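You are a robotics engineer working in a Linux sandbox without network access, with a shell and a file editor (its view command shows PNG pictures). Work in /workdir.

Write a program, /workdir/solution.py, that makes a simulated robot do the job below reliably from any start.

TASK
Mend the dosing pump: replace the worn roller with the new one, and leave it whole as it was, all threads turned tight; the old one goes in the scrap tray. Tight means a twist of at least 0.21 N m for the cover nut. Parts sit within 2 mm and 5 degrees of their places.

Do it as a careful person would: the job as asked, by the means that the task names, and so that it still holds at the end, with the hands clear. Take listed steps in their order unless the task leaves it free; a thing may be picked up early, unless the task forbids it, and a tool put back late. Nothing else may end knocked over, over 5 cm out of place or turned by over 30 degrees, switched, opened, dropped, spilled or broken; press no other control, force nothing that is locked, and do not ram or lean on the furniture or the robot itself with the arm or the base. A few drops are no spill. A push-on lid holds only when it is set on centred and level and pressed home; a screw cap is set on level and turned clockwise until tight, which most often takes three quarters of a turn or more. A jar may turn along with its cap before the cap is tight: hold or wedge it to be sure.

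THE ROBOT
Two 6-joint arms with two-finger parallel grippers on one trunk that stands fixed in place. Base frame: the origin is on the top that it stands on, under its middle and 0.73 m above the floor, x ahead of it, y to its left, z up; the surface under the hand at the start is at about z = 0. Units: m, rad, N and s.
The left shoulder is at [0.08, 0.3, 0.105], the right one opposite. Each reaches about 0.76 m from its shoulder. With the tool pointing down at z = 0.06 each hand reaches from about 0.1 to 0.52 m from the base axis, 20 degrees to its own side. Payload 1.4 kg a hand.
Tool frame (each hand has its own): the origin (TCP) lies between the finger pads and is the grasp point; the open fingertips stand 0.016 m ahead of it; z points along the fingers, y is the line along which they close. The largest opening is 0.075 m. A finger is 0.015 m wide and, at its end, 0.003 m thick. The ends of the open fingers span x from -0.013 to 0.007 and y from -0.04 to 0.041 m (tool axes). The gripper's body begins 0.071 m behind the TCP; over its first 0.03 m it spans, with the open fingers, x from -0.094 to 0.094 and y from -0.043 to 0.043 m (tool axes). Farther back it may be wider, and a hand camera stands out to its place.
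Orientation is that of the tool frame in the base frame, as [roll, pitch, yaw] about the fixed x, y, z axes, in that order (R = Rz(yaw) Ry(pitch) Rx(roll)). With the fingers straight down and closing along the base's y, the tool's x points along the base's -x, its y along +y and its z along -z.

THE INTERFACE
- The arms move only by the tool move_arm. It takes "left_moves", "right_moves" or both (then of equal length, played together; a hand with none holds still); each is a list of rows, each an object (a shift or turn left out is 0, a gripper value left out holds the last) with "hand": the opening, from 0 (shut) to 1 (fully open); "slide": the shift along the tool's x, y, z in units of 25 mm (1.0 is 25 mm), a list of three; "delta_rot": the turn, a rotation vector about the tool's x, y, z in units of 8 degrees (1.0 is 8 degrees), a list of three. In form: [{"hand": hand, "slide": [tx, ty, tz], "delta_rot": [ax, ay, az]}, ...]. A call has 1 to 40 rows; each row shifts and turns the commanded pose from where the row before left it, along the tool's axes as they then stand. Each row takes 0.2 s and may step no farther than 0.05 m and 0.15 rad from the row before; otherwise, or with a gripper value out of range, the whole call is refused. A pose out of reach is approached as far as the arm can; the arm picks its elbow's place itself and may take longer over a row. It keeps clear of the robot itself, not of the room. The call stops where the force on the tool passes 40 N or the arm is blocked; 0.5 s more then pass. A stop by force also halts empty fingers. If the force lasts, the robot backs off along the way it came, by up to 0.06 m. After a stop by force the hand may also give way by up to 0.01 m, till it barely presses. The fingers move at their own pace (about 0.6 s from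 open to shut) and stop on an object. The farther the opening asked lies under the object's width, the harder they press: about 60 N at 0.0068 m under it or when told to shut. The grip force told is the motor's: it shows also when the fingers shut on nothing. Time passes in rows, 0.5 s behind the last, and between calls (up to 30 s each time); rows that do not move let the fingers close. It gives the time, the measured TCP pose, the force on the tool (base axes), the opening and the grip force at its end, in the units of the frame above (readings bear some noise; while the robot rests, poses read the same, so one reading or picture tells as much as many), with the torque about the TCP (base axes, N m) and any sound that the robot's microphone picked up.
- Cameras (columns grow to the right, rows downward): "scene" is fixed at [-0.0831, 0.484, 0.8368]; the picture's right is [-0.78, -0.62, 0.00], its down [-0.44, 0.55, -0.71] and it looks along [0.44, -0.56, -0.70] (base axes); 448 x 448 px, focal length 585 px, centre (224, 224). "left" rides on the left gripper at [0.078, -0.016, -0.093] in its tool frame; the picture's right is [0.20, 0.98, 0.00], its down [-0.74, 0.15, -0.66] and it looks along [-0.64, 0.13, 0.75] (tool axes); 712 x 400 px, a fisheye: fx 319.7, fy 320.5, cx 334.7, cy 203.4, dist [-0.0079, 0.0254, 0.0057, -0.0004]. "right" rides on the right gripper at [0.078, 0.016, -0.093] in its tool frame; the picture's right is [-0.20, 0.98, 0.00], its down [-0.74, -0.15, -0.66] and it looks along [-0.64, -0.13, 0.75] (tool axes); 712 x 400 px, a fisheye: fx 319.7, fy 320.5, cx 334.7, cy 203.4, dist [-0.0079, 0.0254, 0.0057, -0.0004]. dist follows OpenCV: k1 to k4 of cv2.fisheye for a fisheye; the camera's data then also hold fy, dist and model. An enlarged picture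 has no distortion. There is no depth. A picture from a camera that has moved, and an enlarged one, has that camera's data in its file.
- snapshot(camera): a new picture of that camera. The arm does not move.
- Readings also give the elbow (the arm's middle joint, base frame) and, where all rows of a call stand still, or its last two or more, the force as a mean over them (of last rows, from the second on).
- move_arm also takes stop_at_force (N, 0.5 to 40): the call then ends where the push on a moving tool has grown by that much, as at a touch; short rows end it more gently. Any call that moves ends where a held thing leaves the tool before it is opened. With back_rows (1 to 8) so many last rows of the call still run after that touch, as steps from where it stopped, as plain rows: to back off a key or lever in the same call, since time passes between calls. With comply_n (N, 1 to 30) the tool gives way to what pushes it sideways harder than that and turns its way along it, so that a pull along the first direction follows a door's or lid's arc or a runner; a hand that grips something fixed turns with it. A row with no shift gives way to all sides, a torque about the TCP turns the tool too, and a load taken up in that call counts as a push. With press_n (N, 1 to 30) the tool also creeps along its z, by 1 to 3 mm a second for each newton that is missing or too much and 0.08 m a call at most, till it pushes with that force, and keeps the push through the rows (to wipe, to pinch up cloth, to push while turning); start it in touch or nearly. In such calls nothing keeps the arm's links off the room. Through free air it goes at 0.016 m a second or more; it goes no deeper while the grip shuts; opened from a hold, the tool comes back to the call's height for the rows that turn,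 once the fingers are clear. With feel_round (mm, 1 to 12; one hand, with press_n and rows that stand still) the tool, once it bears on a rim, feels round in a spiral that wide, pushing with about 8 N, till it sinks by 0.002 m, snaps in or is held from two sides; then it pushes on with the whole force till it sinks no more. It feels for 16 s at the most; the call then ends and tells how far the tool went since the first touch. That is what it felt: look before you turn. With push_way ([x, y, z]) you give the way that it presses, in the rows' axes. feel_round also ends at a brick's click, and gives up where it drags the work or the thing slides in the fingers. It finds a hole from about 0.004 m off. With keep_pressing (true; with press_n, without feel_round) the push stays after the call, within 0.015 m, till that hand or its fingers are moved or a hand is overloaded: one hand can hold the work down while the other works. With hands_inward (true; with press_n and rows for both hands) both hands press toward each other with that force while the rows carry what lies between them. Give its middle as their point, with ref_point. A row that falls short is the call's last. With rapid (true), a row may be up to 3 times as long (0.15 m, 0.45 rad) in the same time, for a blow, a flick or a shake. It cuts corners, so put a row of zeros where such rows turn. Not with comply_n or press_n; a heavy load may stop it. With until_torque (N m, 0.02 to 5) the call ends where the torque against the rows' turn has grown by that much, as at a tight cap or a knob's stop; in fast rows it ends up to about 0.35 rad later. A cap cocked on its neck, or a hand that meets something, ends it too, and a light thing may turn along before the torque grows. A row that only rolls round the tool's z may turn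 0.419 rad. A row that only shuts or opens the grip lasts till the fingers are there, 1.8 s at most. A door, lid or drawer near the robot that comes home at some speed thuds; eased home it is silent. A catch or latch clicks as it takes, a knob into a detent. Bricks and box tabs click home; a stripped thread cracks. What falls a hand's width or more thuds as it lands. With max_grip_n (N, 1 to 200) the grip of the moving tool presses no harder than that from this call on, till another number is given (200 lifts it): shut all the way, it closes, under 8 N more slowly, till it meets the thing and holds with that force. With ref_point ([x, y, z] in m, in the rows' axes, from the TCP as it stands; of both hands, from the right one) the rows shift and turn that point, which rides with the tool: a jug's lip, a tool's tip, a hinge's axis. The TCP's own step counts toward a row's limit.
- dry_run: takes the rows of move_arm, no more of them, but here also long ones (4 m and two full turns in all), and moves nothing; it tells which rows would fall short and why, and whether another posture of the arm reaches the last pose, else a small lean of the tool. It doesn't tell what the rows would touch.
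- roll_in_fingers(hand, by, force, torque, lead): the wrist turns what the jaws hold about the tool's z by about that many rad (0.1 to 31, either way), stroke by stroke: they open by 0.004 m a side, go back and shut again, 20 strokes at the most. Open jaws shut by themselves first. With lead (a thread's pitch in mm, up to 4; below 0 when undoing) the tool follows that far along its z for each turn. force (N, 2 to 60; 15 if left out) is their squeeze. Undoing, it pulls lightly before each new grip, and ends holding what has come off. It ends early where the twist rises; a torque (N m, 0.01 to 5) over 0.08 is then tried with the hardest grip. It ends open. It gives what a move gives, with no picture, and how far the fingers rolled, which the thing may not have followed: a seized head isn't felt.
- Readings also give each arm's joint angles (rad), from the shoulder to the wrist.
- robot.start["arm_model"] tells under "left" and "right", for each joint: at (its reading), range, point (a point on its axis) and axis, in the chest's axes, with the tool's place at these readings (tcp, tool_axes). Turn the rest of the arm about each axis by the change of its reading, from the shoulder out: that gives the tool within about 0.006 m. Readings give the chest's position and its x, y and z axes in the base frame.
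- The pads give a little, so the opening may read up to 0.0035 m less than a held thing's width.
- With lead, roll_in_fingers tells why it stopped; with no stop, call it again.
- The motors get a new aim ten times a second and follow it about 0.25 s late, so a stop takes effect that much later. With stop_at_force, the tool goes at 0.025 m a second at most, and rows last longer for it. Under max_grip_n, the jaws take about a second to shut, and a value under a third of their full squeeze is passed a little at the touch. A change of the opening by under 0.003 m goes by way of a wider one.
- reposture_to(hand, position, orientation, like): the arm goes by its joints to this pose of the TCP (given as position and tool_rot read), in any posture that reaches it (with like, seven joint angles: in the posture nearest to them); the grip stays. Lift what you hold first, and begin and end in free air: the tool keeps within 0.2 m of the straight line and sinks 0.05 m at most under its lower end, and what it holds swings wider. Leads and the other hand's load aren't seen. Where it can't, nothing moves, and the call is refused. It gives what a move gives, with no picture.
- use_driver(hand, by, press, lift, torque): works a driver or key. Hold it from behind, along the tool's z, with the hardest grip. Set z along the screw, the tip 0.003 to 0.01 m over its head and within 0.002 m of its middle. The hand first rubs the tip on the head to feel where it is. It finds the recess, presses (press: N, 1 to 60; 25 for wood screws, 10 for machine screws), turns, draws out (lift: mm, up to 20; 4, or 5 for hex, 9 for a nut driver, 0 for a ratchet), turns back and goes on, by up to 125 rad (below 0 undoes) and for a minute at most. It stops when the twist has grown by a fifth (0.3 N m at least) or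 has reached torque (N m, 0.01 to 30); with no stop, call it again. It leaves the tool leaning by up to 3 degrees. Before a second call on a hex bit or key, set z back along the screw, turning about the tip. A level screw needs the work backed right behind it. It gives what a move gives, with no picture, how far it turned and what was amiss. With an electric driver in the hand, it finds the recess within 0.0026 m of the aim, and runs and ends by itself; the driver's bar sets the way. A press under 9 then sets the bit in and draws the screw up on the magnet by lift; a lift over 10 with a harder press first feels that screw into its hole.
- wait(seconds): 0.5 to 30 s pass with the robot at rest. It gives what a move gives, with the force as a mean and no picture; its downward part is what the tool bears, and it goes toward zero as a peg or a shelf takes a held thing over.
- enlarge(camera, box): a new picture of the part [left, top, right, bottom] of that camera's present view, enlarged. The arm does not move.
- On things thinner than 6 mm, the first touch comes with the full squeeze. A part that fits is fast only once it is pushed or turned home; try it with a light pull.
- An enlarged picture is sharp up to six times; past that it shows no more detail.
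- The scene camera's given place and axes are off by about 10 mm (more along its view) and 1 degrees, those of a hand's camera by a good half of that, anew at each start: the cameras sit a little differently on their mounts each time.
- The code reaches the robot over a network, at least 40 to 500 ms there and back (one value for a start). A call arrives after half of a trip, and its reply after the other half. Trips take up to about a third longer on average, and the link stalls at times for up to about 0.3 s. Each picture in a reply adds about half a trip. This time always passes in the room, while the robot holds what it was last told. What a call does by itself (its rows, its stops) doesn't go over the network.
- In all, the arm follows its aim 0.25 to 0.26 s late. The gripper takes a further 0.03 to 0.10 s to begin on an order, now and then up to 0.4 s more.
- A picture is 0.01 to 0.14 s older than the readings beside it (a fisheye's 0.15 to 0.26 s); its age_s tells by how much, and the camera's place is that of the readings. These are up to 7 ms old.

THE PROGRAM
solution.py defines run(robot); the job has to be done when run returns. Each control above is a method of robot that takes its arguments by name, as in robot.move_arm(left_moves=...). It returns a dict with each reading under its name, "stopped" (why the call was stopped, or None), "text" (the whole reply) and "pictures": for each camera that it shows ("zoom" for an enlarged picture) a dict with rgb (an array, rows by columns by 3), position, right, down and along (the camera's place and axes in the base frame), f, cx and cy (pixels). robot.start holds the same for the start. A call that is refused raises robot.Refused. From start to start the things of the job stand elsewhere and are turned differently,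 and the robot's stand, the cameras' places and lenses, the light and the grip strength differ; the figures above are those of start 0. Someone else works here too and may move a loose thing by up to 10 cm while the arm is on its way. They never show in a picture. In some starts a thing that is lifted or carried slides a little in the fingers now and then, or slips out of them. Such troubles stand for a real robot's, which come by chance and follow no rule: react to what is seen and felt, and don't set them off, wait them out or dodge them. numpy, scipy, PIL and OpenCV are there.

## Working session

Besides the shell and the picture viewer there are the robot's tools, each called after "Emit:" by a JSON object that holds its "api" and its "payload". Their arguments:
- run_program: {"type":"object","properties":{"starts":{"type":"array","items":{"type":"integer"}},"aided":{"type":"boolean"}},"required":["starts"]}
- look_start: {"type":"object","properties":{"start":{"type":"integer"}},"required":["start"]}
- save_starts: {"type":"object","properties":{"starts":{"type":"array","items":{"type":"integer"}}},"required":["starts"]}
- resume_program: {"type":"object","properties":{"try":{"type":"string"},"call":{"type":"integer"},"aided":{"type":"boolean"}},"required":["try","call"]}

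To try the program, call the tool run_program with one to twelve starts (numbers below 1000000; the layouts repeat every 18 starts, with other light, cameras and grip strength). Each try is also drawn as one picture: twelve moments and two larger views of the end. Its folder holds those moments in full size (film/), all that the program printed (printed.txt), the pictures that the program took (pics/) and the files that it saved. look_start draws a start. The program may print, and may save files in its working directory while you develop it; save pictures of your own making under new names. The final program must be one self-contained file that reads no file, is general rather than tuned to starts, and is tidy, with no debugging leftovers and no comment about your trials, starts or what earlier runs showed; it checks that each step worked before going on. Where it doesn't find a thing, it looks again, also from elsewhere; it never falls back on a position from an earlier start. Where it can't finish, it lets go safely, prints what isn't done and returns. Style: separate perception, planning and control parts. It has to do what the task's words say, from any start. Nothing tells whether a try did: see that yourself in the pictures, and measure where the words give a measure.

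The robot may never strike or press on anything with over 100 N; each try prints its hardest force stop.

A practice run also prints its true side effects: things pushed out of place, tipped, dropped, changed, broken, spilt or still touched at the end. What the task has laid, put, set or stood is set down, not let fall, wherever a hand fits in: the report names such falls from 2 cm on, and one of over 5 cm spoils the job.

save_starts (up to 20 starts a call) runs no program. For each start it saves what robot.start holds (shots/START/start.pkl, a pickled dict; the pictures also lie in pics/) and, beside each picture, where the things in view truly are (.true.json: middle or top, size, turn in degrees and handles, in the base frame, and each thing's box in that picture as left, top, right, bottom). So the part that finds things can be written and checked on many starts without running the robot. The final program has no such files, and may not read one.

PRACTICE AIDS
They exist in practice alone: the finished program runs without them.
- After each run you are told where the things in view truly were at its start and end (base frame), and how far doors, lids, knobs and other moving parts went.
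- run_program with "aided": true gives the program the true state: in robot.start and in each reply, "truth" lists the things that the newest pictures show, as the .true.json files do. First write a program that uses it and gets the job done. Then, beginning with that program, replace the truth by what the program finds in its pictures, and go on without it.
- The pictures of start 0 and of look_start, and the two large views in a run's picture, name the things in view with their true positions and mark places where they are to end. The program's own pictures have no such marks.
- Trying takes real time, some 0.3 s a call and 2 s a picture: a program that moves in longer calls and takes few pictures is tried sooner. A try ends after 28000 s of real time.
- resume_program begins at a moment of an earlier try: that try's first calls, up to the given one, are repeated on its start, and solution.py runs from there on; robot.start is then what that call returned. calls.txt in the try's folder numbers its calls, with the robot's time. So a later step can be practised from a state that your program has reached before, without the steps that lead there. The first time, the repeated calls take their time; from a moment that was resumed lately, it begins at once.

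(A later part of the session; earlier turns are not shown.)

```bash
cd /workdir/dev; cat src/30_shapes.py src/35_models.py
```

```text
class Drum:
    """An upright cylinder or tube. A clear one shows its outline but hides nothing."""

    def __init__(self, radius, bottom, top, bore=0.0, at=(0.0, 0.0), clear=False, drawn=True):
        self.radius, self.bottom, self.top, self.bore = radius, bottom, top, bore
        self.at, self.clear, self.drawn = np.array(at, float), clear, drawn

    def rim(self, radius, height):
        outward = circle(1.0, int(np.clip(radius * 2400, 14, 64)))
        return outward * radius + np.r_[self.at, height], np.cross(Z, outward)

    def edges(self, eye):
        if not self.drawn:
            return []
        found = [self.rim(self.radius, self.top), self.rim(self.radius, self.bottom)]
        if self.bore:
            found.append(self.rim(self.bore, self.top if eye[2] > self.bottom else self.bottom))
        away = eye[:2] - self.at
        if np.hypot(*away) > 1.2 * self.radius:
            for side in (1, -1):
                angle = np.arctan2(away[1], away[0]) + side * np.arccos(self.radius / np.hypot(*away))
                foot = self.at + self.radius * np.array([np.cos(angle), np.sin(angle)])
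                found.append(segment(np.r_[foot, self.bottom], np.r_[foot, self.top], 0.002))
        return found

    def hides(self, points, eye, slack=0.0003):
        if self.clear:
            return np.zeros(len(points), bool)
        ray, flat = eye - points, points[:, :2] - self.at
        square, half = (ray[:, :2] ** 2).sum(1) + 1e-12, (flat * ray[:, :2]).sum(1)

        def chord(radius):
            root = np.sqrt(np.maximum(half ** 2 - square * ((flat ** 2).sum(1) - radius ** 2), 0))
            return (-half - root) / square, (-half + root) / square

        rise = np.where(np.abs(ray[:, 2]) < 1e-9, 1e-9, ray[:, 2])
        levels = (np.array([[self.bottom + slack], [self.top - slack]]) - points[:, 2]) / rise
        enter, leave = chord(self.radius - slack)
        enter = np.maximum(np.maximum(enter, levels.min(0)), 0)
        leave = np.minimum(np.minimum(leave, levels.max(0)), 1)
        hit = leave > enter
        if self.bore:
            first, last = chord(self.bore + slack)
            hit &= (first > enter) | (last < leave)
        return hit

    def distance(self, points):
        radial = np.hypot(*(points[:, :2] - self.at).T)
        sideways = np.maximum(radial - self.radius, self.bore - radial) if self.bore else radial - self.radius
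        return outside(np.c_[sideways, np.maximum(self.bottom - points[:, 2], points[:, 2] - self.top)])


class Ring(Drum):
    """A level circle that shows on a face."""

    def __init__(self, radius, height, at=(0.0, 0.0)):
        super().__init__(radius, height, height, at=at, clear=True)

    def edges(self, eye):
        return [self.rim(self.radius, self.top)]


class Block:
    """A box along the axes, with rounded edges. Of a sharp one only the top's edges are drawn."""

    def __init__(self, low, high, rounding=0.0, drawn=True):
        self.low, self.high, self.rounding, self.drawn = np.array(low, float), np.array(high, float), rounding, drawn
        self.top, self.radius = self.high[2], np.hypot(*self.high[:2])

    def edges(self, eye):
        if not self.drawn:
            return []
        ends, found = np.array([self.low + self.rounding, self.high - self.rounding]), []
        for along in range(3):
            across = [(along + 1) % 3, (along + 2) % 3]
            for corner in ((0, 0), (0, 1), (1, 0), (1, 1)):
                line, signs = ends.copy(), 2 * np.array(corner) - 1
                line[:, across] = ends[corner, across]
                if self.rounding:
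                    away = (eye[across] - line[0, across]) * signs
                    spread = np.arccos(min(1.0, self.rounding / np.hypot(*away)))
                    angle = min(wrap(np.arctan2(away[1], away[0]) + np.array([spread, -spread]) - np.pi / 4), key=abs)
                    if abs(angle) > np.pi / 4:
                        continue
                    line[:, across] += self.rounding * signs * [np.cos(angle + np.pi / 4), np.sin(angle + np.pi / 4)]
                elif line[:, 2].min() < self.high[2]:
                    continue
                found.append(segment(*line, 0.005))
        return found

    def hides(self, points, eye):
        slack = 0.0003 + 0.3 * self.rounding
        ray = np.where(np.abs(eye - points) < 1e-9, 1e-9, eye - points)
        one, other = (self.low + slack - points) / ray, (self.high - slack - points) / ray
        return np.minimum(np.maximum(one, other).min(1), 1) > np.maximum(np.minimum(one, other).max(1), 0)

    def distance(self, points):
        return outside(np.maximum(self.low - points, points - self.high) + self.rounding) - self.rounding


class Hull:
    """A convex body that hides what is behind it, with a margin, and some lines that show on it."""

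    def __init__(self, corners, lines=(), margin=0.0012):
        self.planes, self.lines, self.margin = ConvexHull(corners).equations, lines, margin

    def edges(self, eye):
        return [segment(a, b, 0.001) for a, b in self.lines]

    def hides(self, points, eye):
        height = points @ self.planes[:, :3].T + self.planes[:, 3] - self.margin
        rate = (eye - points) @ self.planes[:, :3].T
        cut = -height / np.where(np.abs(rate) < 1e-12, 1e-12, rate)
        enter, leave = np.where(rate < 0, cut, 0).max(1), np.where(rate >= 0, cut, 1).min(1)
        return np.minimum(leave, 1) > np.maximum(enter, 0)


def segment(a, b, spacing):
    """Sample points and tangents along a straight edge."""
    a, b = np.asarray(a, float), np.asarray(b, float)
    count = max(2, int(np.linalg.norm(b - a) / spacing))
    return np.linspace(a, b, count + 2)[1:-1], np.tile(unit(b - a), (count, 1))


def outside(excess):
    """Signed distance from a box-like region, given the excess over its bounds along each axis."""
    return np.linalg.norm(np.maximum(excess, 0), axis=1) + np.minimum(excess.max(1), 0)


class Body:
    """Solids, or further bodies, that share a pose."""

    def __init__(self, solids, pose=None):
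        self.solids, self.pose = list(solids), np.eye(4) if pose is None else pose

    def moved(self, pose):
        return Body(self.solids, pose)

    def edges(self, eye):
        eye = apply(inv(self.pose), eye)
        return [(apply(self.pose, points), tangents @ self.pose[:3, :3].T)
                for solid in self.solids for points, tangents in solid.edges(eye)]

    def hides(self, points, eye):
        points, eye = apply(inv(self.pose), points), apply(inv(self.pose), eye)
        return np.any([solid.hides(points, eye) for solid in self.solids], axis=0)

    def distance(self, points):
        local = apply(inv(self.pose), points)
        return np.min([solid.distance(local) for solid in self.solids], axis=0)


# ======================================================================================
# Models of the things (m). A thing's origin is the middle of its underside.
# ======================================================================================

HOUSING_TOP, PIN_TOP, SHAFT_TOP = 0.045, 0.081, 0.121
THREAD_LEAD, THREAD_LENGTH = 0.001, 0.006
HOUSING = [Block((-0.07, -0.065, 0.003), (0.07, 0.065, HOUSING_TOP), 0.005),
           Block((-0.06, -0.078, 0), (0.06, 0.078, 0.003))]
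HEAD = [Drum(0.0398, HOUSING_TOP, 0.057, bore=0.035), Drum(0.0345, HOUSING_TOP, 0.055, bore=0.029, drawn=False),
        Drum(0.004, 0.049, 0.1042), Drum(0.0028, 0.105, 0.1204), Ring(0.002, SHAFT_TOP)]
PIN_PLACES = [0.02 * np.array([np.cos(angle), np.sin(angle)]) for angle in np.radians([0, 120, 240])]
PINS = [solid for at in PIN_PLACES for solid in (Drum(0.003, 0.049, 0.0801, at=at), Ring(0.002, PIN_TOP, at))]

RED, BLUE, BROWN, WHITE, DARK = (1, -0.5, -0.5), (-1, 0, 1), (0, 1, -1), (0, 0.5, 0.5), (-0.34, -0.33, -0.33)


@dataclass
class Kind:
    """What is known of one kind of thing."""

    name: str
    solids: list
    patch: tuple            # height and radius of the coloured patch that it is found by
    tint: tuple             # the patch's colour
    contrast: float         # how far the patch stands out in that colour, at the least
    period: float = 0.0     # the turn after which it looks the same; 0 for a round thing
    width: float = 0.0      # between the fingers
    grip: float = 0.0       # height of the fingertips over its underside
    pitches: tuple = ()     # of the hand that grips it (degrees), the best first
    seat: float = 0.0       # height of its underside in the pump
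    post: float = 0.0       # top of the post that it sits on
    ledges: tuple = ()      # heights of its underside at which it can catch on the way down the post

    @property
    def height(self):
        return max(solid.top for solid in self.solids)

    @property
    def radius(self):
        return max(solid.radius for solid in self.solids)


NUT = Kind("cover nut", [Drum(0.0137, 0, 0.016, bore=0.0032)], (0.016, 0.014), RED, 0.5,
           width=0.028, grip=0.003, pitches=(0, 10, 20), seat=0.109, post=SHAFT_TOP, ledges=(SHAFT_TOP,))
COVER = Kind("cover", [Drum(0.0442, 0, 0.051, clear=True), Drum(0.0138, 0.052, 0.064, bore=0.0046)],
             (0.062, 0.014), DARK, 0.25, width=0.028, grip=0.054, pitches=(20, 25, 30),
             seat=HOUSING_TOP, post=SHAFT_TOP, ledges=(0.072, 0.057))
DISC = Kind("rotor disc", [Drum(0.0279, 0, 0.006), Drum(0.01, 0.006, 0.0178, bore=0.0048),
                           *(Ring(0.0035, 0.006, at) for at in PIN_PLACES)],
            (0.006, 0.028), BLUE, 0.45, period=2 * np.pi / 3, width=0.02, grip=0.008, pitches=(15, 20, 25, 30),
            seat=0.073, post=SHAFT_TOP, ledges=(SHAFT_TOP, 0.105, PIN_TOP))
ROLLER = Kind("new roller", [Drum(0.008, 0, 0.024, bore=0.0038)], (0.024, 0.008), WHITE, 0.18,
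              width=0.016, grip=0.011, pitches=(10, 0, 20, 30), seat=0.049, post=PIN_TOP, ledges=(PIN_TOP,))
WORN_ROLLER = replace(ROLLER, name="worn roller", tint=BROWN, contrast=0.25, pitches=(20, 10, 30))

TRAY_HALF, TRAY_FLOOR, TRAY_RIM = np.array([0.0425, 0.055]), 0.004, 0.028
TRAY = Kind("scrap tray",
            [Block((*-TRAY_HALF, -0.001), (*TRAY_HALF, 0)),
             *(Block((*low, 0), (*high, TRAY_RIM))
               for wall in ((0.003, 0.11), (0.085, 0.003))
               for low, high in ((-TRAY_HALF, -TRAY_HALF + wall), (TRAY_HALF - wall, TRAY_HALF)))],
            (0.016, 0.055), RED, 0.5, period=np.pi)

PAD = np.array([0.001, 0, 0.009])
FINGER_NEAR, FINGER_TIP, FINGER_FAR = 0.00665, 0.0157, -0.0037
FINGER_SECTIONS = np.array([(FINGER_TIP, FINGER_FAR, 0.0028), (-0.0122, -0.028, 0.0076),
                            (-0.05, -0.055, 0.024), (-0.071, -0.07, 0.026)])
PALM = [Block((-0.094, -0.085, -0.13), (0.014, 0.085, -0.058), drawn=False),
        Block((0.014, -0.043, -0.13), (0.105, 0.043, -0.071), drawn=False)]


def finger_section(z, gap):
    """The corners of a cut through the finger on the tool's +y side."""
    far, thickness = (np.interp(-z, -FINGER_SECTIONS[:, 0], FINGER_SECTIONS[:, k]) for k in (1, 2))
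    return np.array([(x, gap / 2 + y, z) for x in (FINGER_NEAR, far) for y in (0, thickness)])


def finger_solids(gap):
    """The hand in the tool's frame, with the edges that its camera sees of the open fingers."""
    solids = PALM[:1]
    back = np.array([(6.65, 3.0, 13.5), (6.65, 7.6, -12.2), (6.65, 13.8, -27)]) / 1000 + Y * gap / 2
    face = np.array([(6.65, 0, 14.9), (-3.7, 0, 14.9), (-4.7, 0, 14.5), (-11.3, 0, 7.5), (-20.25, 0, -3.3)]) / 1000
    face = face + Y * gap / 2
    for mirror in ([1, 1, 1], [1, -1, 1]):
        cuts = [finger_section(z, gap) * mirror for z in FINGER_SECTIONS[:, 0]]
        lines = [line * mirror for line in (back[:2], back[1:], face[:2], face[2:4], face[3:])]
        solids += [Hull(np.vstack(cuts[:2]), lines), Hull(np.vstack(cuts[1:]))]
    return solids


def hand_points(gap):
    """Points on the hand's surface, in the tool's frame."""
    finger = []
    for z in FINGER_TIP - np.array([0, 4, 8, 13, 19, 28, 38, 50, 65]) / 1000:
        corners = finger_section(z, gap)
        finger += [np.linspace(corners[k], corners[k + 2], 5) for k in (0, 1)]
    palm = [np.stack(np.meshgrid(*np.linspace(block.low[:2], block.high[:2], 8).T, [block.low[2], block.high[2]]), -1)
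            for block in PALM]
    return np.vstack([*finger, np.vstack(finger) * [1, -1, 1], *(points.reshape(-1, 3) for points in palm)])


class Thing:
    """One loose thing. Its pose is None while it is not known."""

    def __init__(self, kind):
        self.kind, self.pose, self.seat, self.seated = kind, None, None, False
        self.last_place, self.missed_at = None, []

    @property
    def body(self):
        return Body(self.kind.solids, self.pose)

    def forget(self):
        self.last_place, self.pose, self.seated = self.pose[:3, 3], None, False


GRID_STEP = 0.002
TABLE = np.stack(np.broadcast_arrays(*np.ogrid[0.06:0.56:GRID_STEP, -0.44:0.26:GRID_STEP], 0.0), -1)


def on_table(values, points):
    """The values of the table's cells under the points."""
    cells = np.moveaxis((points - TABLE[0, 0])[..., :2], -1, 0) / GRID_STEP
    return ndimage.map_coordinates(values, cells, order=0, mode="nearest")


class Ground:
    """How often the pictures have shown each cell of the table, and how often it looked bare."""

    def __init__(self):
        self.shown, self.looked_bare = np.zeros((2, *TABLE.shape[:2]), int)

    @property
    def bare(self):
        return ndimage.uniform_filter(1.0 * (2 * self.looked_bare > self.shown), 5) > 0.5

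    def clearance(self):
        """For each cell, the distance to the nearest one that is not known to be bare."""
        return ndimage.distance_transform_edt(np.pad(self.bare, 1))[1:-1, 1:-1] * GRID_STEP

    def headroom(self, points):
        """Heights over the clutter, which is taken to rise steeply from the edge of the bare table."""
        clutter = 1.4 * GRID_STEP * ndimage.distance_transform_edt(~self.bare) * (self.shown > 0)
        return points[..., 2] - on_table(clutter, points)


class Bench:
    """What is believed to be where."""

    def __init__(self):
        self.nut, self.cover, self.disc, self.worn, self.roller, self.tray = self.things = [
            Thing(kind) for kind in (NUT, COVER, DISC, WORN_ROLLER, ROLLER, TRAY)]
        self.pump, self.rotor, self.sound_rollers = None, None, []
        self.ground, self.load, self.hold = Ground(), None, None

    def seat(self, thing, at=(0.0, 0.0), yaw=0.0):
        """Notes a thing as sitting in the pump."""
        thing.pose = thing.seat = self.pump @ level((*at, thing.kind.seat), yaw)
        thing.seated = True

    def pump_body(self, without=None):
        solids = HOUSING + HEAD + self.sound_rollers
        solids += [] if self.rotor is None else [Body(PINS, level((0, 0, 0), self.rotor))]
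        solids += [Body(thing.kind.solids if self.rotor is not None else round_solids(thing.kind),
                        inv(self.pump) @ thing.pose) for thing in self.things if thing.seated and thing is not without]
        return Body(solids, self.pump)

    def loose_bodies(self, without=None):
        return [thing.body for thing in self.things if thing.pose is not None and not thing.seated and thing is not without]

    def bodies(self, without=None):
        return ([] if self.pump is None else [self.pump_body(without)]) + self.loose_bodies(without)


def round_solids(kind):
    """The solids that look the same however the thing is turned."""
    return [solid for solid in kind.solids if not solid.at.any()]
```

```bash
cd /workdir/dev; cat src/40_vision.py src/45_calib.py
```

```text
# ======================================================================================
# Perception
# ======================================================================================


class Camera:
    """A pinhole camera at some pose, and the bodies that ride with it, in its frame."""

    def __init__(self, pose, focal, centre, size, riders):
        self.pose, self.focal, self.centre, self.size, self.riders = pose, focal, centre, size, riders

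    @property
    def eye(self):
        return self.pose[:3, 3]

    def depth(self, points):
        return (np.asarray(points) - self.eye) @ self.pose[:3, 2]

    def project(self, points):
        local = apply(inv(self.pose), points)
        return self.centre + self.focal * local[..., :2] / np.maximum(local[..., 2:], 1e-3)

    def shows(self, points, bodies=()):
        pixels = self.project(points)
        seen = (self.depth(points) > 0.02) & (pixels > 3).all(1) & (pixels < self.size - 4).all(1)
        for body in [*(Body([rider], self.pose) for rider in self.riders), *bodies]:
            seen[seen] &= ~body.hides(points[seen], self.eye)
        return seen


class View(Camera):
    """An undistorted picture, taken by the hand's camera at these joint angles."""

    BINS = 8

    def __init__(self, picture, pose, joints, riders):
        self.rgb = np.asarray(picture["rgb"])[..., :3]
        super().__init__(pose, float(picture["f"]), np.array([picture["cx"], picture["cy"]]) - 0.5,
                         np.array(self.rgb.shape[1::-1]), riders)
        self.joints, self._gaps = joints, None
        self.smooth = cv2.GaussianBlur(self.rgb.astype(np.float32), (0, 0), 1.0)

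    def sample(self, pixels):
        pixels = np.asarray(pixels, np.float32)
        grid = pixels.reshape(len(pixels), -1, 2)
        colours = cv2.remap(self.smooth, grid[..., 0], grid[..., 1], cv2.INTER_LINEAR, borderMode=cv2.BORDER_REPLICATE)
        return colours.reshape(pixels.shape[:-1] + (3,))

    def tone(self, points, tint):
        """The colour at the points, as a weighted sum of the logarithms of red, green and blue."""
        return np.log(self.sample(self.project(points)) + 6) @ np.array(tint, np.float32)

    def flow(self, points, pivot):
        """How the points' pixels move as their body is nudged about `pivot` (points by 2 by 6)."""
        local = apply(inv(self.pose), points)
        by_shift = (self.pose[:3, :2].T - (local[:, :2] / local[:, 2:])[:, :, None] * self.pose[:3, 2])
        by_shift = by_shift * self.focal / local[:, 2, None, None]
        return np.concatenate([by_shift, np.cross((points - pivot)[:, None], by_shift)], axis=2)

    def edge_gaps(self):
        """For each direction, every pixel's distance to the nearest edge with that normal."""
        if self._gaps is None:
            dx, dy = (cv2.Sobel(self.smooth, cv2.CV_32F, *order, scale=4) for order in ((1, 0), (0, 1)))
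            strongest = (dx ** 2 + dy ** 2).argmax(2)[..., None]
            dx, dy = (np.take_along_axis(d, strongest, 2)[..., 0] for d in (dx, dy))
            edges = cv2.Canny(dx.astype(np.int16), dy.astype(np.int16), 60, 110, L2gradient=True) > 0
            normal = np.arctan2(dy, dx)
            self._gaps = np.array([
                cv2.distanceTransform(
                    (~(edges & (np.abs(wrap(normal - k * np.pi / self.BINS, np.pi)) < 0.33))).astype(np.uint8),
                    cv2.DIST_L2, 3)
                for k in range(self.BINS)])
        return self._gaps

    def edge_offsets(self, pixels, normals, reach):
        """Along each normal, the offset of the likeliest edge within reach, and its contrast."""
        steps = np.arange(-reach - 1, reach + 1.01, 0.5)
        line, along = pixels[:, None] + normals[:, None] * steps[:, None], normals[:, None, ::-1] * [1, -1]
        profile = sum(self.sample(line + k * along) for k in (-2, 0, 2)) / 3
        slope = np.linalg.norm(profile[:, 2:] - profile[:, :-2], axis=2)
        before, here, after = slope[:, :-2], slope[:, 1:-1], slope[:, 2:]
        merit = np.sqrt(np.minimum(here, 30)) * np.exp(-(steps[2:-2] / reach) ** 2) * ((here > before) & (here >= after))
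        best = np.arange(len(pixels)), merit.argmax(1)
        fraction = (before - after)[best] / np.minimum((before - 2 * here + after)[best], -1e-6)
        return steps[2:-2][best[1]] + 0.25 * np.clip(fraction, -1, 1), here[best] * (merit[best] > 0)


class Fit:
    """A body's pose as a picture shows it; `information` is what the picture alone tells about it."""

    def __init__(self, pose, information, score, count):
        self.pose, self.information, self.score, self.count = pose, information, score, count


def outline(view, body, others, solid=True):
    """The body's edge points that the view shows, with their pixels and image normals."""
    points, tangents = (np.vstack(column) for column in zip(*body.edges(view.eye)))
    seen = view.shows(points, [*others, body] if solid else others)
    points, tangents = points[seen], tangents[seen]
    pixels = view.project(points)
    return points, pixels, unit(view.project(points + 1e-4 * tangents) - pixels)[:, ::-1] * [1, -1]


def coarse_steps(view, points, pixels, normals, flow, spread, count):
    """Searches the whole spread of a pose for the nudges that lay the outline on edges."""
    rng = np.random.default_rng(0)
    pick = rng.permutation(len(points))[:160]
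    pixels, flow, gaps = pixels[pick], flow[pick], view.edge_gaps()
    bins = np.round(np.arctan2(normals[pick, 1], normals[pick, 0]) / np.pi * view.BINS).astype(int) % view.BINS
    root = np.linalg.cholesky(spread + 1e-14 * np.eye(6))
    motion = (flow @ root).reshape(-1, 6)
    strengths, ways = np.linalg.eigh(motion.T @ motion / len(pixels))
    strengths = np.sqrt(np.maximum(strengths, 1e-9))
    blur, draws = max(2.0, strengths.max() / 4), rng.normal(size=(2500, 6)) * 1.2
    draws[0] = 0
    while True:
        at = np.round(pixels + (draws @ motion.T).reshape(len(draws), -1, 2)).astype(int)
        at = np.clip(at, 0, view.size - 1)
        gap = gaps[bins, at[..., 1], at[..., 0]]
        merit = (1 / (1 + (gap / blur) ** 2) + 1 / (1 + (gap / 2) ** 2)).mean(1) - 0.004 * (draws ** 2).sum(1)
        draws = draws[np.argsort(-merit)[:60]]
        if blur < 1.2:
            break
        blur *= 0.7
        jitter = (rng.normal(size=(1500, 6)) * np.minimum(0.6, blur * 1.2 / strengths)) @ ways.T
        draws = np.vstack([draws, np.repeat(draws, 25, 0) + jitter])
    chosen = []
    for draw in draws:
        if all(np.linalg.norm(motion @ (draw - other)) > 2.5 * np.sqrt(len(pixels)) for other in chosen):
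            chosen.append(draw)
    return [root @ draw for draw in chosen[:count]]


def refine(view, body, prior, spread, others, solid):
    """Pulls the outline onto the nearest edges, against the prior."""
    stiffness = np.linalg.inv(spread + 1e-14 * np.eye(6))
    for reach in (6, 5, 4, 3, 3, 2.5):
        points, pixels, normals = outline(view, body, others, solid)
        if len(points) < 12:
            return None
        offsets, contrast = view.edge_offsets(pixels, normals, reach)
        rows = np.einsum("ni,nij->nj", normals, view.flow(points, body.pose[:3, 3]))
        blur = 0.5 + 0.00008 * view.focal / view.depth(points)
        trust = np.minimum(contrast / 8, 1) ** 2 / blur ** 2 / max(1.0, len(points) / 40)
        step, drift = np.zeros(6), difference(body.pose, prior)
        for _ in range(4):
            weights = trust / (1 + ((offsets - rows @ step) / (blur * reach / 2.5)) ** 2)
            information = rows.T @ (rows * weights[:, None])
            step = np.linalg.solve(information + stiffness, rows.T @ (weights * offsets) - stiffness @ drift)
        body = body.moved(nudged(body.pose, step))
    matched = (np.abs(offsets - rows @ step) < 1.5 * blur) & (contrast > 2.5)
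    return Fit(body.pose, information, matched.mean(), int(matched.sum()))


def align(view, body, spread, others=(), solid=True):
    """Fits a body to the picture, starting from its pose, whose error has the covariance `spread`."""
    points, pixels, normals = outline(view, body, others, solid)
    if len(points) < 12:
        return None
    steps = [np.zeros(6), *coarse_steps(view, points, pixels, normals, view.flow(points, body.pose[:3, 3]), spread, 3)]
    fits = [refine(view, body.moved(nudged(body.pose, step)), body.pose, spread, others, solid) for step in steps]

    def merit(fit):
        drift = difference(fit.pose, body.pose)
        return fit.score - 0.003 * drift @ np.linalg.solve(spread + 1e-14 * np.eye(6), drift)

    return max(filter(None, fits), key=merit, default=None)


def spread_of(shift, turn, axes=np.eye(3)):
    """A pose's covariance from its standard deviations along (m) and about (degrees) the given axes."""
    both = np.kron(np.eye(2), axes)
    return both @ np.diag(np.r_[np.ones(3) * shift, np.radians(np.ones(3) * turn)] ** 2) @ both.T


def carry_over(origin, point):
    """Turns a nudge about `origin` into the same motion as a nudge about `point`."""
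    matrix = np.eye(6)
    matrix[:3, 3:] = np.cross(np.eye(3), point - origin).T
    return matrix


def camera_pose(picture):
    axes = np.c_[picture["right"], picture["down"], picture["along"]]
    return frame(picture["position"], Rotation.from_matrix(axes).as_matrix())


class Calibration:
    """A Kalman filter for where the hand and its camera truly are, given the joints' readings.

    It learns from pictures of the pump, which stands level and fixes the frame, and of the fingers.
    """

    OFFSET, SAG, PLAY, MOUNT, BASE, LOCAL = (
        slice(0, 6), slice(6, 9), slice(9, 10), slice(10, 16), slice(16, 22), slice(22, 28))
    LOCAL_SIGMA = 0.002

    def __init__(self, chain, mount):
        self.chain, self.given_mount, self.last_way = chain, mount, 0.0
        self.state = np.zeros(28)
        self.state[self.SAG], self.state[self.PLAY] = (0.01, 0.05, 0.0), -0.002
        self.spread = np.diag(np.r_[[0.02] * 3, [0.03] * 3, 0.02, 0.04, 0.04, 0.0015, [0.004] * 3, [0.009] * 3,
                                    0.02, 0.02, 0.002, 1e-4, 1e-4, 0.05, [self.LOCAL_SIGMA] * 6] ** 2)

    @property
    def mount(self):
        return nudged(self.given_mount, self.state[self.MOUNT])

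    @property
    def base(self):
        return nudged(np.eye(4), self.state[self.BASE])

    def joint_terms(self, q):
        """The matrix that turns the state into the joints' errors at this posture."""
        points, axes, tool = self.chain.links(q)
        terms = np.zeros((6, len(self.state)))
        terms[:, self.OFFSET] = terms[:, self.LOCAL] = np.eye(6)
        levers = np.cross(apply(tool, [0, 0, -0.11]) - points[1:4], -Z)
        terms[1:4, self.SAG] = np.diag((levers * axes[1:4]).sum(1) - [0.25, 0.22, 0.0])
        terms[0, self.PLAY] = self.last_way
        return terms

    def tool(self, q):
        return self.base @ self.chain.tool(q + self.joint_terms(q) @ self.state)

    def camera(self, q):
        return self.tool(q) @ self.mount

    def joints_for(self, tool, seed, margin=0.0):
        """The readings at which the hand truly has this pose, or None."""
        true = self.chain.solve(inv(self.base) @ tool, seed, -0.15)
        if true is None:
            return None
        q = true - self.joint_terms(true - self.state[self.OFFSET]) @ self.state
        return q if (q > self.chain.low + margin).all() and (q < self.chain.high - margin).all() else None

    def sensitivity(self, q, point):
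        """How the camera moves, as a nudge about `point`, for each change of the state."""
        terms = self.joint_terms(q)
        jacobian, tool = self.chain.jacobian(q + terms @ self.state)
        tool = self.base @ tool
        matrix = carry_over(tool[:3, 3], point) @ np.kron(np.eye(2), self.base[:3, :3]) @ jacobian @ terms
        matrix[:, self.MOUNT] = carry_over((tool @ self.mount)[:3, 3], point) @ np.kron(np.eye(2), tool[:3, :3])
        matrix[:, self.BASE] = carry_over(self.base[:3, 3], point)
        return matrix

    def view_spread(self, q, point):
        matrix = self.sensitivity(q, point)
        return matrix @ self.spread @ matrix.T

    def moved(self, before, after):
        """The errors that belong to one posture fade as the arm leaves it."""
        change = after - before
        self.last_way = float(np.clip(self.last_way + change[0] / 0.003, -1, 1))
        keep = np.exp(-0.1 * np.abs(change).any() - np.linalg.norm(change) / 0.3)
        fade = np.ones(len(self.state))
        fade[self.LOCAL] = keep
        self.state, self.spread = self.state * fade, self.spread * np.outer(fade, fade)
        self.spread[self.LOCAL, self.LOCAL] += np.eye(6) * (1 - keep ** 2) * self.LOCAL_SIGMA ** 2

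    def update(self, measure):
        """`measure` gives, at the present state, the error, its sensitivity and its information."""
        prior, stiffness = self.state.copy(), np.linalg.inv(self.spread)
        for _ in range(4):
            error, matrix, information = measure()
            total = stiffness + matrix.T @ information @ matrix
            self.state = self.state + np.linalg.solve(
                total, matrix.T @ information @ error + stiffness @ (prior - self.state))
        self.spread = np.linalg.inv(total)
        self.spread = (self.spread + self.spread.T) / 2

    def learn_fixed(self, view, fit, true_pose):
        """Takes in that a body known to be at `true_pose` was seen at the fitted pose."""
        seen = inv(view.pose) @ fit.pose
        self.update(lambda: (difference(true_pose, self.camera(view.joints) @ seen),
                             self.sensitivity(view.joints, true_pose[:3, 3]), fit.information))
        view.pose = self.camera(view.joints)

    def learn_fingers(self, view, fit):
        """Takes in where the fingers, which mark the tool's frame, were seen."""
        seen, axes = inv(view.pose) @ fit.pose, np.kron(np.eye(2), fit.pose[:3, :3])

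        def measure():
            matrix = np.zeros((6, len(self.state)))
            matrix[:, self.MOUNT] = carry_over(self.mount[:3, 3], np.zeros(3))
            return difference(np.eye(4), self.mount @ seen), matrix, axes.T @ fit.information @ axes

        self.update(measure)
```

```bash
cd /workdir/dev; cat src/50_detect.py
```

```text
def bare_table(view, bodies):
    """The cells of the table that the view shows, and those that look bare: smooth, grey and lit like most."""
    shown = view.shows(TABLE.reshape(-1, 3), bodies).reshape(TABLE.shape[:2])
    pixels = view.project(TABLE)
    gaps = ndimage.map_coordinates(view.edge_gaps().min(0), [pixels[..., 1], pixels[..., 0]], order=0)
    colour = np.log(view.sample(pixels) + 6)
    grey = shown & (gaps > 2) & (np.ptp(colour, axis=2) < 0.3) & (colour.max(2) < np.log(250))
    near = grey & (view.depth(TABLE) < 0.45)
    if not near.any():
        return shown, near
    change = colour - np.median(colour[near], axis=0)
    return shown, grey & (np.ptp(change, axis=2) < 0.11) & (np.abs(change.mean(2) + 0.25) < 0.58)


def standout(view, kind, feet):
    """How clearly the kind's coloured ring shows, if the thing stands at each of these places."""
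    middle = feet + Z * kind.patch[0]
    inner, outer = (np.sort([view.tone(middle + spoke, kind.tint) for spoke in circle(share * kind.patch[1], 12)], axis=0)
                    for share in (0.72, 1.45))
    # Much else is white, so a white ring has to show its dark bore as well.
    return inner[2] - (np.maximum(outer[4], view.tone(middle, WHITE)) if kind.tint == WHITE else outer[4])


def patches(view, kind, floor, bodies=()):
    """The places on this floor at which the kind's colours show; the clearest first."""
    feet = TABLE + Z * floor
    response = ndimage.uniform_filter(standout(view, kind, feet), round(kind.patch[1] / GRID_STEP / 4))
    peaks = (response == ndimage.maximum_filter(response, round(2 * kind.patch[1] / GRID_STEP))) & (response > kind.contrast)
    found = feet[peaks][np.argsort(-response[peaks])]
    return found[view.shows(found + Z * kind.patch[0], bodies)]


def sum_under(values, mask):
    return cv2.filter2D(values, -1, 1.0 * mask, borderType=cv2.BORDER_CONSTANT)


def red_tray(view, bodies):
    """The pose at which the tray's floor and rim best match what is red in the view, or None."""
    layers = []
    for height in (0.002, TRAY_RIM - 0.002):
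        points = TABLE + Z * height
        shown = view.shows(points.reshape(-1, 3), bodies).reshape(TABLE.shape[:2])
        red = ndimage.binary_closing(shown & (view.tone(points, RED) > TRAY.contrast), np.ones((3, 3)), iterations=4)
        layers.append((2.0 * red - 1) * shown)
    evidence, cells = np.min(layers, axis=0), np.stack(np.mgrid[-44:45, -44:45], -1) * GRID_STEP
    best, pose = 0.48, None
    for yaw in np.radians(np.arange(0, 180, 4)):
        beyond = (np.abs(cells @ rot(Z * yaw)[:2, :2]) - TRAY_HALF).max(2)
        inside, round_it = beyond < 0, (beyond > 0.005) & (beyond < 0.02)
        match = (sum_under(evidence, inside) - sum_under(np.maximum(evidence, 0), round_it)) / inside.sum()
        if match.max() > best:
            best, pose = match.max(), level(TABLE.reshape(-1, 3)[match.argmax()], yaw)
    return pose


def best_fit(fits, least=0.55):
    """The best of the fits, if it is good enough."""
    return max((fit for fit in fits if fit and fit.score >= least), key=lambda fit: fit.score, default=None)


def levelled(pose):
    return level(pose[:3, 3], yaw_of(pose))


class Eyes:
    """Turns the hand camera's pictures into beliefs about the bench and the arm."""

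    def __init__(self, arm, bench):
        self.arm, self.bench, self.calibration = arm, bench, arm.calibration

    def look(self, point=None, radius=0.1):
        view = self.arm.picture(point, radius)
        self.place_load(view)
        return view

    def tool_in(self, view):
        return view.pose @ inv(self.calibration.mount)

    def place_load(self, view):
        if self.bench.load:
            self.bench.load.pose = self.tool_in(view) @ self.bench.hold

    def see_fingers(self):
        """Learns how the camera sits on the hand."""
        calibration = self.calibration
        view = self.look(apply(self.arm.tool, [0, 0, -0.005]), 0.055)
        view.riders, fingers = [], Body(finger_solids(self.arm.gap), self.arm.tool)
        matrix = np.kron(np.eye(2), fingers.pose[:3, :3]) @ carry_over(calibration.mount[:3, 3], np.zeros(3))
        spread = matrix @ calibration.spread[calibration.MOUNT, calibration.MOUNT] @ matrix.T
        fit = best_fit([align(view, fingers, spread, solid=False)], 0.7)
        if fit:
            calibration.learn_fingers(view, fit)
        return bool(fit)

    def find_pump(self, view):
        """Looks for the closed pump under a red nut. The housing tells it from a drawing."""
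        bench = self.bench
        head = HEAD + [Body(round_solids(kind), frame(Z * kind.seat)) for kind in (DISC, COVER, NUT)]
        for top in patches(view, NUT, NUT.seat)[:4] + Z * NUT.height:
            ray, foot = unit(top - view.eye), top * [1, 1, 0]
            spread = spread_of(0.004, (2.5, 2.5, 0))
            spread[:3, :3] += np.outer(ray, ray) * 0.018 ** 2
            shift = carry_over(top, foot)
            rough = best_fit([align(view, Body(head, frame(foot)), shift @ spread @ shift.T)], 0.45)
            if rough is None:
                continue
            shift = carry_over(apply(rough.pose, 0.08 * Z), rough.pose[:3, 3])
            spread = shift @ spread_of(0.002, (1.5, 1.5, 6)) @ shift.T
            fit = best_fit(align(view, Body(HOUSING + head, rough.pose @ level((0, 0, 0), yaw)), spread)
                           for yaw in np.radians(np.arange(-75, 91, 15)))
            if fit and fit.count > 150:
                bench.pump = level(fit.pose[:3, 3] * [1, 1, 0], yaw_of(fit.pose))
                for thing in (bench.disc, bench.cover, bench.nut):
                    bench.seat(thing)
                self.calibration.learn_fixed(view, fit, bench.pump)
                return True
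        return False

    def see_pump(self, view, without=None):
        """Corrects the arm's calibration, and the view's pose, by the pump."""
        bench = self.bench
        spread = self.calibration.view_spread(view.joints, bench.pump[:3, 3])
        fit = best_fit([align(view, bench.pump_body(without), spread, bench.loose_bodies())], 0.5)
        if fit is None or fit.count < 60:
            return False
        self.calibration.learn_fixed(view, fit, bench.pump)
        self.place_load(view)
        return True

    def see_rotor(self, view):
        """Finds how the rotor stands, by the ends of its pins in the disc."""
        bench = self.bench
        rotor = PINS + [Body(DISC.solids, frame(Z * DISC.seat))]
        spread = spread_of(0.0005, (0.2, 0.2, 6))
        fit = best_fit(align(view, Body(rotor, bench.pump @ level((0, 0, 0), yaw)), spread, [Body(HEAD, bench.pump)])
                       for yaw in np.radians(np.arange(0, 120, 15)))
        if fit:
            bench.rotor = yaw_of(inv(bench.pump) @ fit.pose)
            bench.seat(bench.disc, yaw=bench.rotor)
        return bool(fit)

    def see_rollers(self, view):
        """Tells the brown, worn roller from the two sound ones."""
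        bench = self.bench
        places = [rot(Z * bench.rotor)[:2, :2] @ at for at in PIN_PLACES]
        tones = []
        for at in places:
            top = apply(bench.pump, Ring(0.006, 0, at).rim(0.006, ROLLER.seat + ROLLER.height)[0])
            top = top[view.shows(top, [Body(HEAD, bench.pump), Body(PINS, bench.pump @ level((0, 0, 0), bench.rotor))])]
            if len(top) < 4:
                return False
            tones.append(np.median(view.tone(top, BROWN)))
        *sound, worn = np.argsort(tones)
        if tones[worn] - tones[sound[-1]] < WORN_ROLLER.contrast:
            return False
        bench.sound_rollers = [Body(ROLLER.solids, frame((*places[k], ROLLER.seat))) for k in sound]
        bench.seat(bench.worn, places[worn])
        bench.roller.seat = bench.worn.seat
        return True

    def fit_thing(self, view, thing, pose, shift, turn, lift=0.0005):
        spread = self.calibration.view_spread(view.joints, pose[:3, 3]) + spread_of((shift, shift, lift), (0.3, 0.3, turn))
        fit = align(view, Body(thing.kind.solids, pose), spread, self.bench.bodies(thing))
        return fit if fit and fit.count >= 20 else None

    def see_ground(self, view):
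        shown, bare = bare_table(view, self.bench.bodies())
        self.bench.ground.shown += shown
        self.bench.ground.looked_bare += bare

    def fit_loose(self, view, thing, pose, shift, turn):
        """Fits a thing on the table near a pose, and checks its colours."""
        fit = self.fit_thing(view, thing, pose, shift, turn * bool(thing.kind.period))
        return fit if fit and standout(view, thing.kind, fit.pose[None, :3, 3])[0] > thing.kind.contrast else None

    def find(self, view, thing):
        """Looks in this view for a thing that stands free on the bare table."""
        kind, bodies = thing.kind, self.bench.bodies(thing)
        if kind is TRAY:
            thing.pose = red_tray(view, bodies)
            return thing.pose is not None
        shown, bare = bare_table(view, bodies)
        surround = np.vstack([circle(kind.radius + gap, 24) for gap in (0.006, 0.012, 0.02)])
        feet, candidates = [], patches(view, kind, 0.0, bodies)
        for foot in candidates:
            around = foot + surround
            around = around[on_table(shown, around) & ~Body(kind.solids, frame(foot)).hides(around, view.eye)]
            if (on_table(bare, around).sum() > 0.4 * len(around) + 3
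                    and (np.linalg.norm(candidates - foot, axis=1) < 0.03).sum() < 3
                    and Body(bodies).distance(foot[None] + 0.002 * Z)[0] > kind.radius - 0.004
                    and all(np.linalg.norm(foot - place) > 0.012 for place in thing.missed_at)):
                feet.append(foot)
        fit = best_fit(self.fit_loose(view, thing, level(foot, yaw), 0.3 * kind.patch[1], 7)
                       for foot in feet[:4] for yaw in np.arange(0, kind.period or 0.1, np.pi / 9))
        if fit:
            thing.pose, thing.seated = levelled(fit.pose), False
        return bool(fit)

    def see_again(self, thing):
        """Measures a thing from close by, where it is believed to stand; forgets it if it has gone."""
        if thing.seated:
            return self.see_seated(thing) is not None
        view = self.look(apply(thing.pose, Z * thing.kind.patch[0]), 0.045 + thing.kind.patch[1])
        fit = best_fit([self.fit_loose(view, thing, thing.pose, 0.003, 4)])
        if fit:
            thing.pose = levelled(fit.pose)
        else:
            thing.missed_at.append(thing.pose[:3, 3])
            thing.forget()
        return bool(fit)

    def see_seated(self, thing):
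        """How far a part on its post stands above its seat, or None if it is not seen there."""
        view = self.look(apply(self.bench.pump, 0.075 * Z), 0.075)
        if not self.see_pump(view, thing):
            return None
        fit = best_fit([self.fit_thing(view, thing, thing.pose, 0.0005, 1.5 * bool(thing.kind.period), 0.003)], 0.45)
        return fit and fit.pose[2, 3] - thing.seat[2, 3]

    def see_load(self, view):
        """Measures how the fingers hold their load: they centre it, but it can slide and swing between them."""
        bench, tool = self.bench, self.tool_in(view)
        load = bench.load
        shift = carry_over(apply(tool, PAD), load.pose[:3, 3])
        spread = shift @ spread_of((0.003, 0.0004, 0.003), (0.8, 4, 0.8), tool[:3, :3]) @ shift.T
        spread += spread_of(0, (0, 0, 4 * bool(load.kind.period)), load.pose[:3, :3])
        fit = best_fit([align(view, load.body, spread, bench.bodies(load))], 0.45)
        if fit:
            load.pose, bench.hold = fit.pose, inv(tool) @ fit.pose
        return bool(fit)
```

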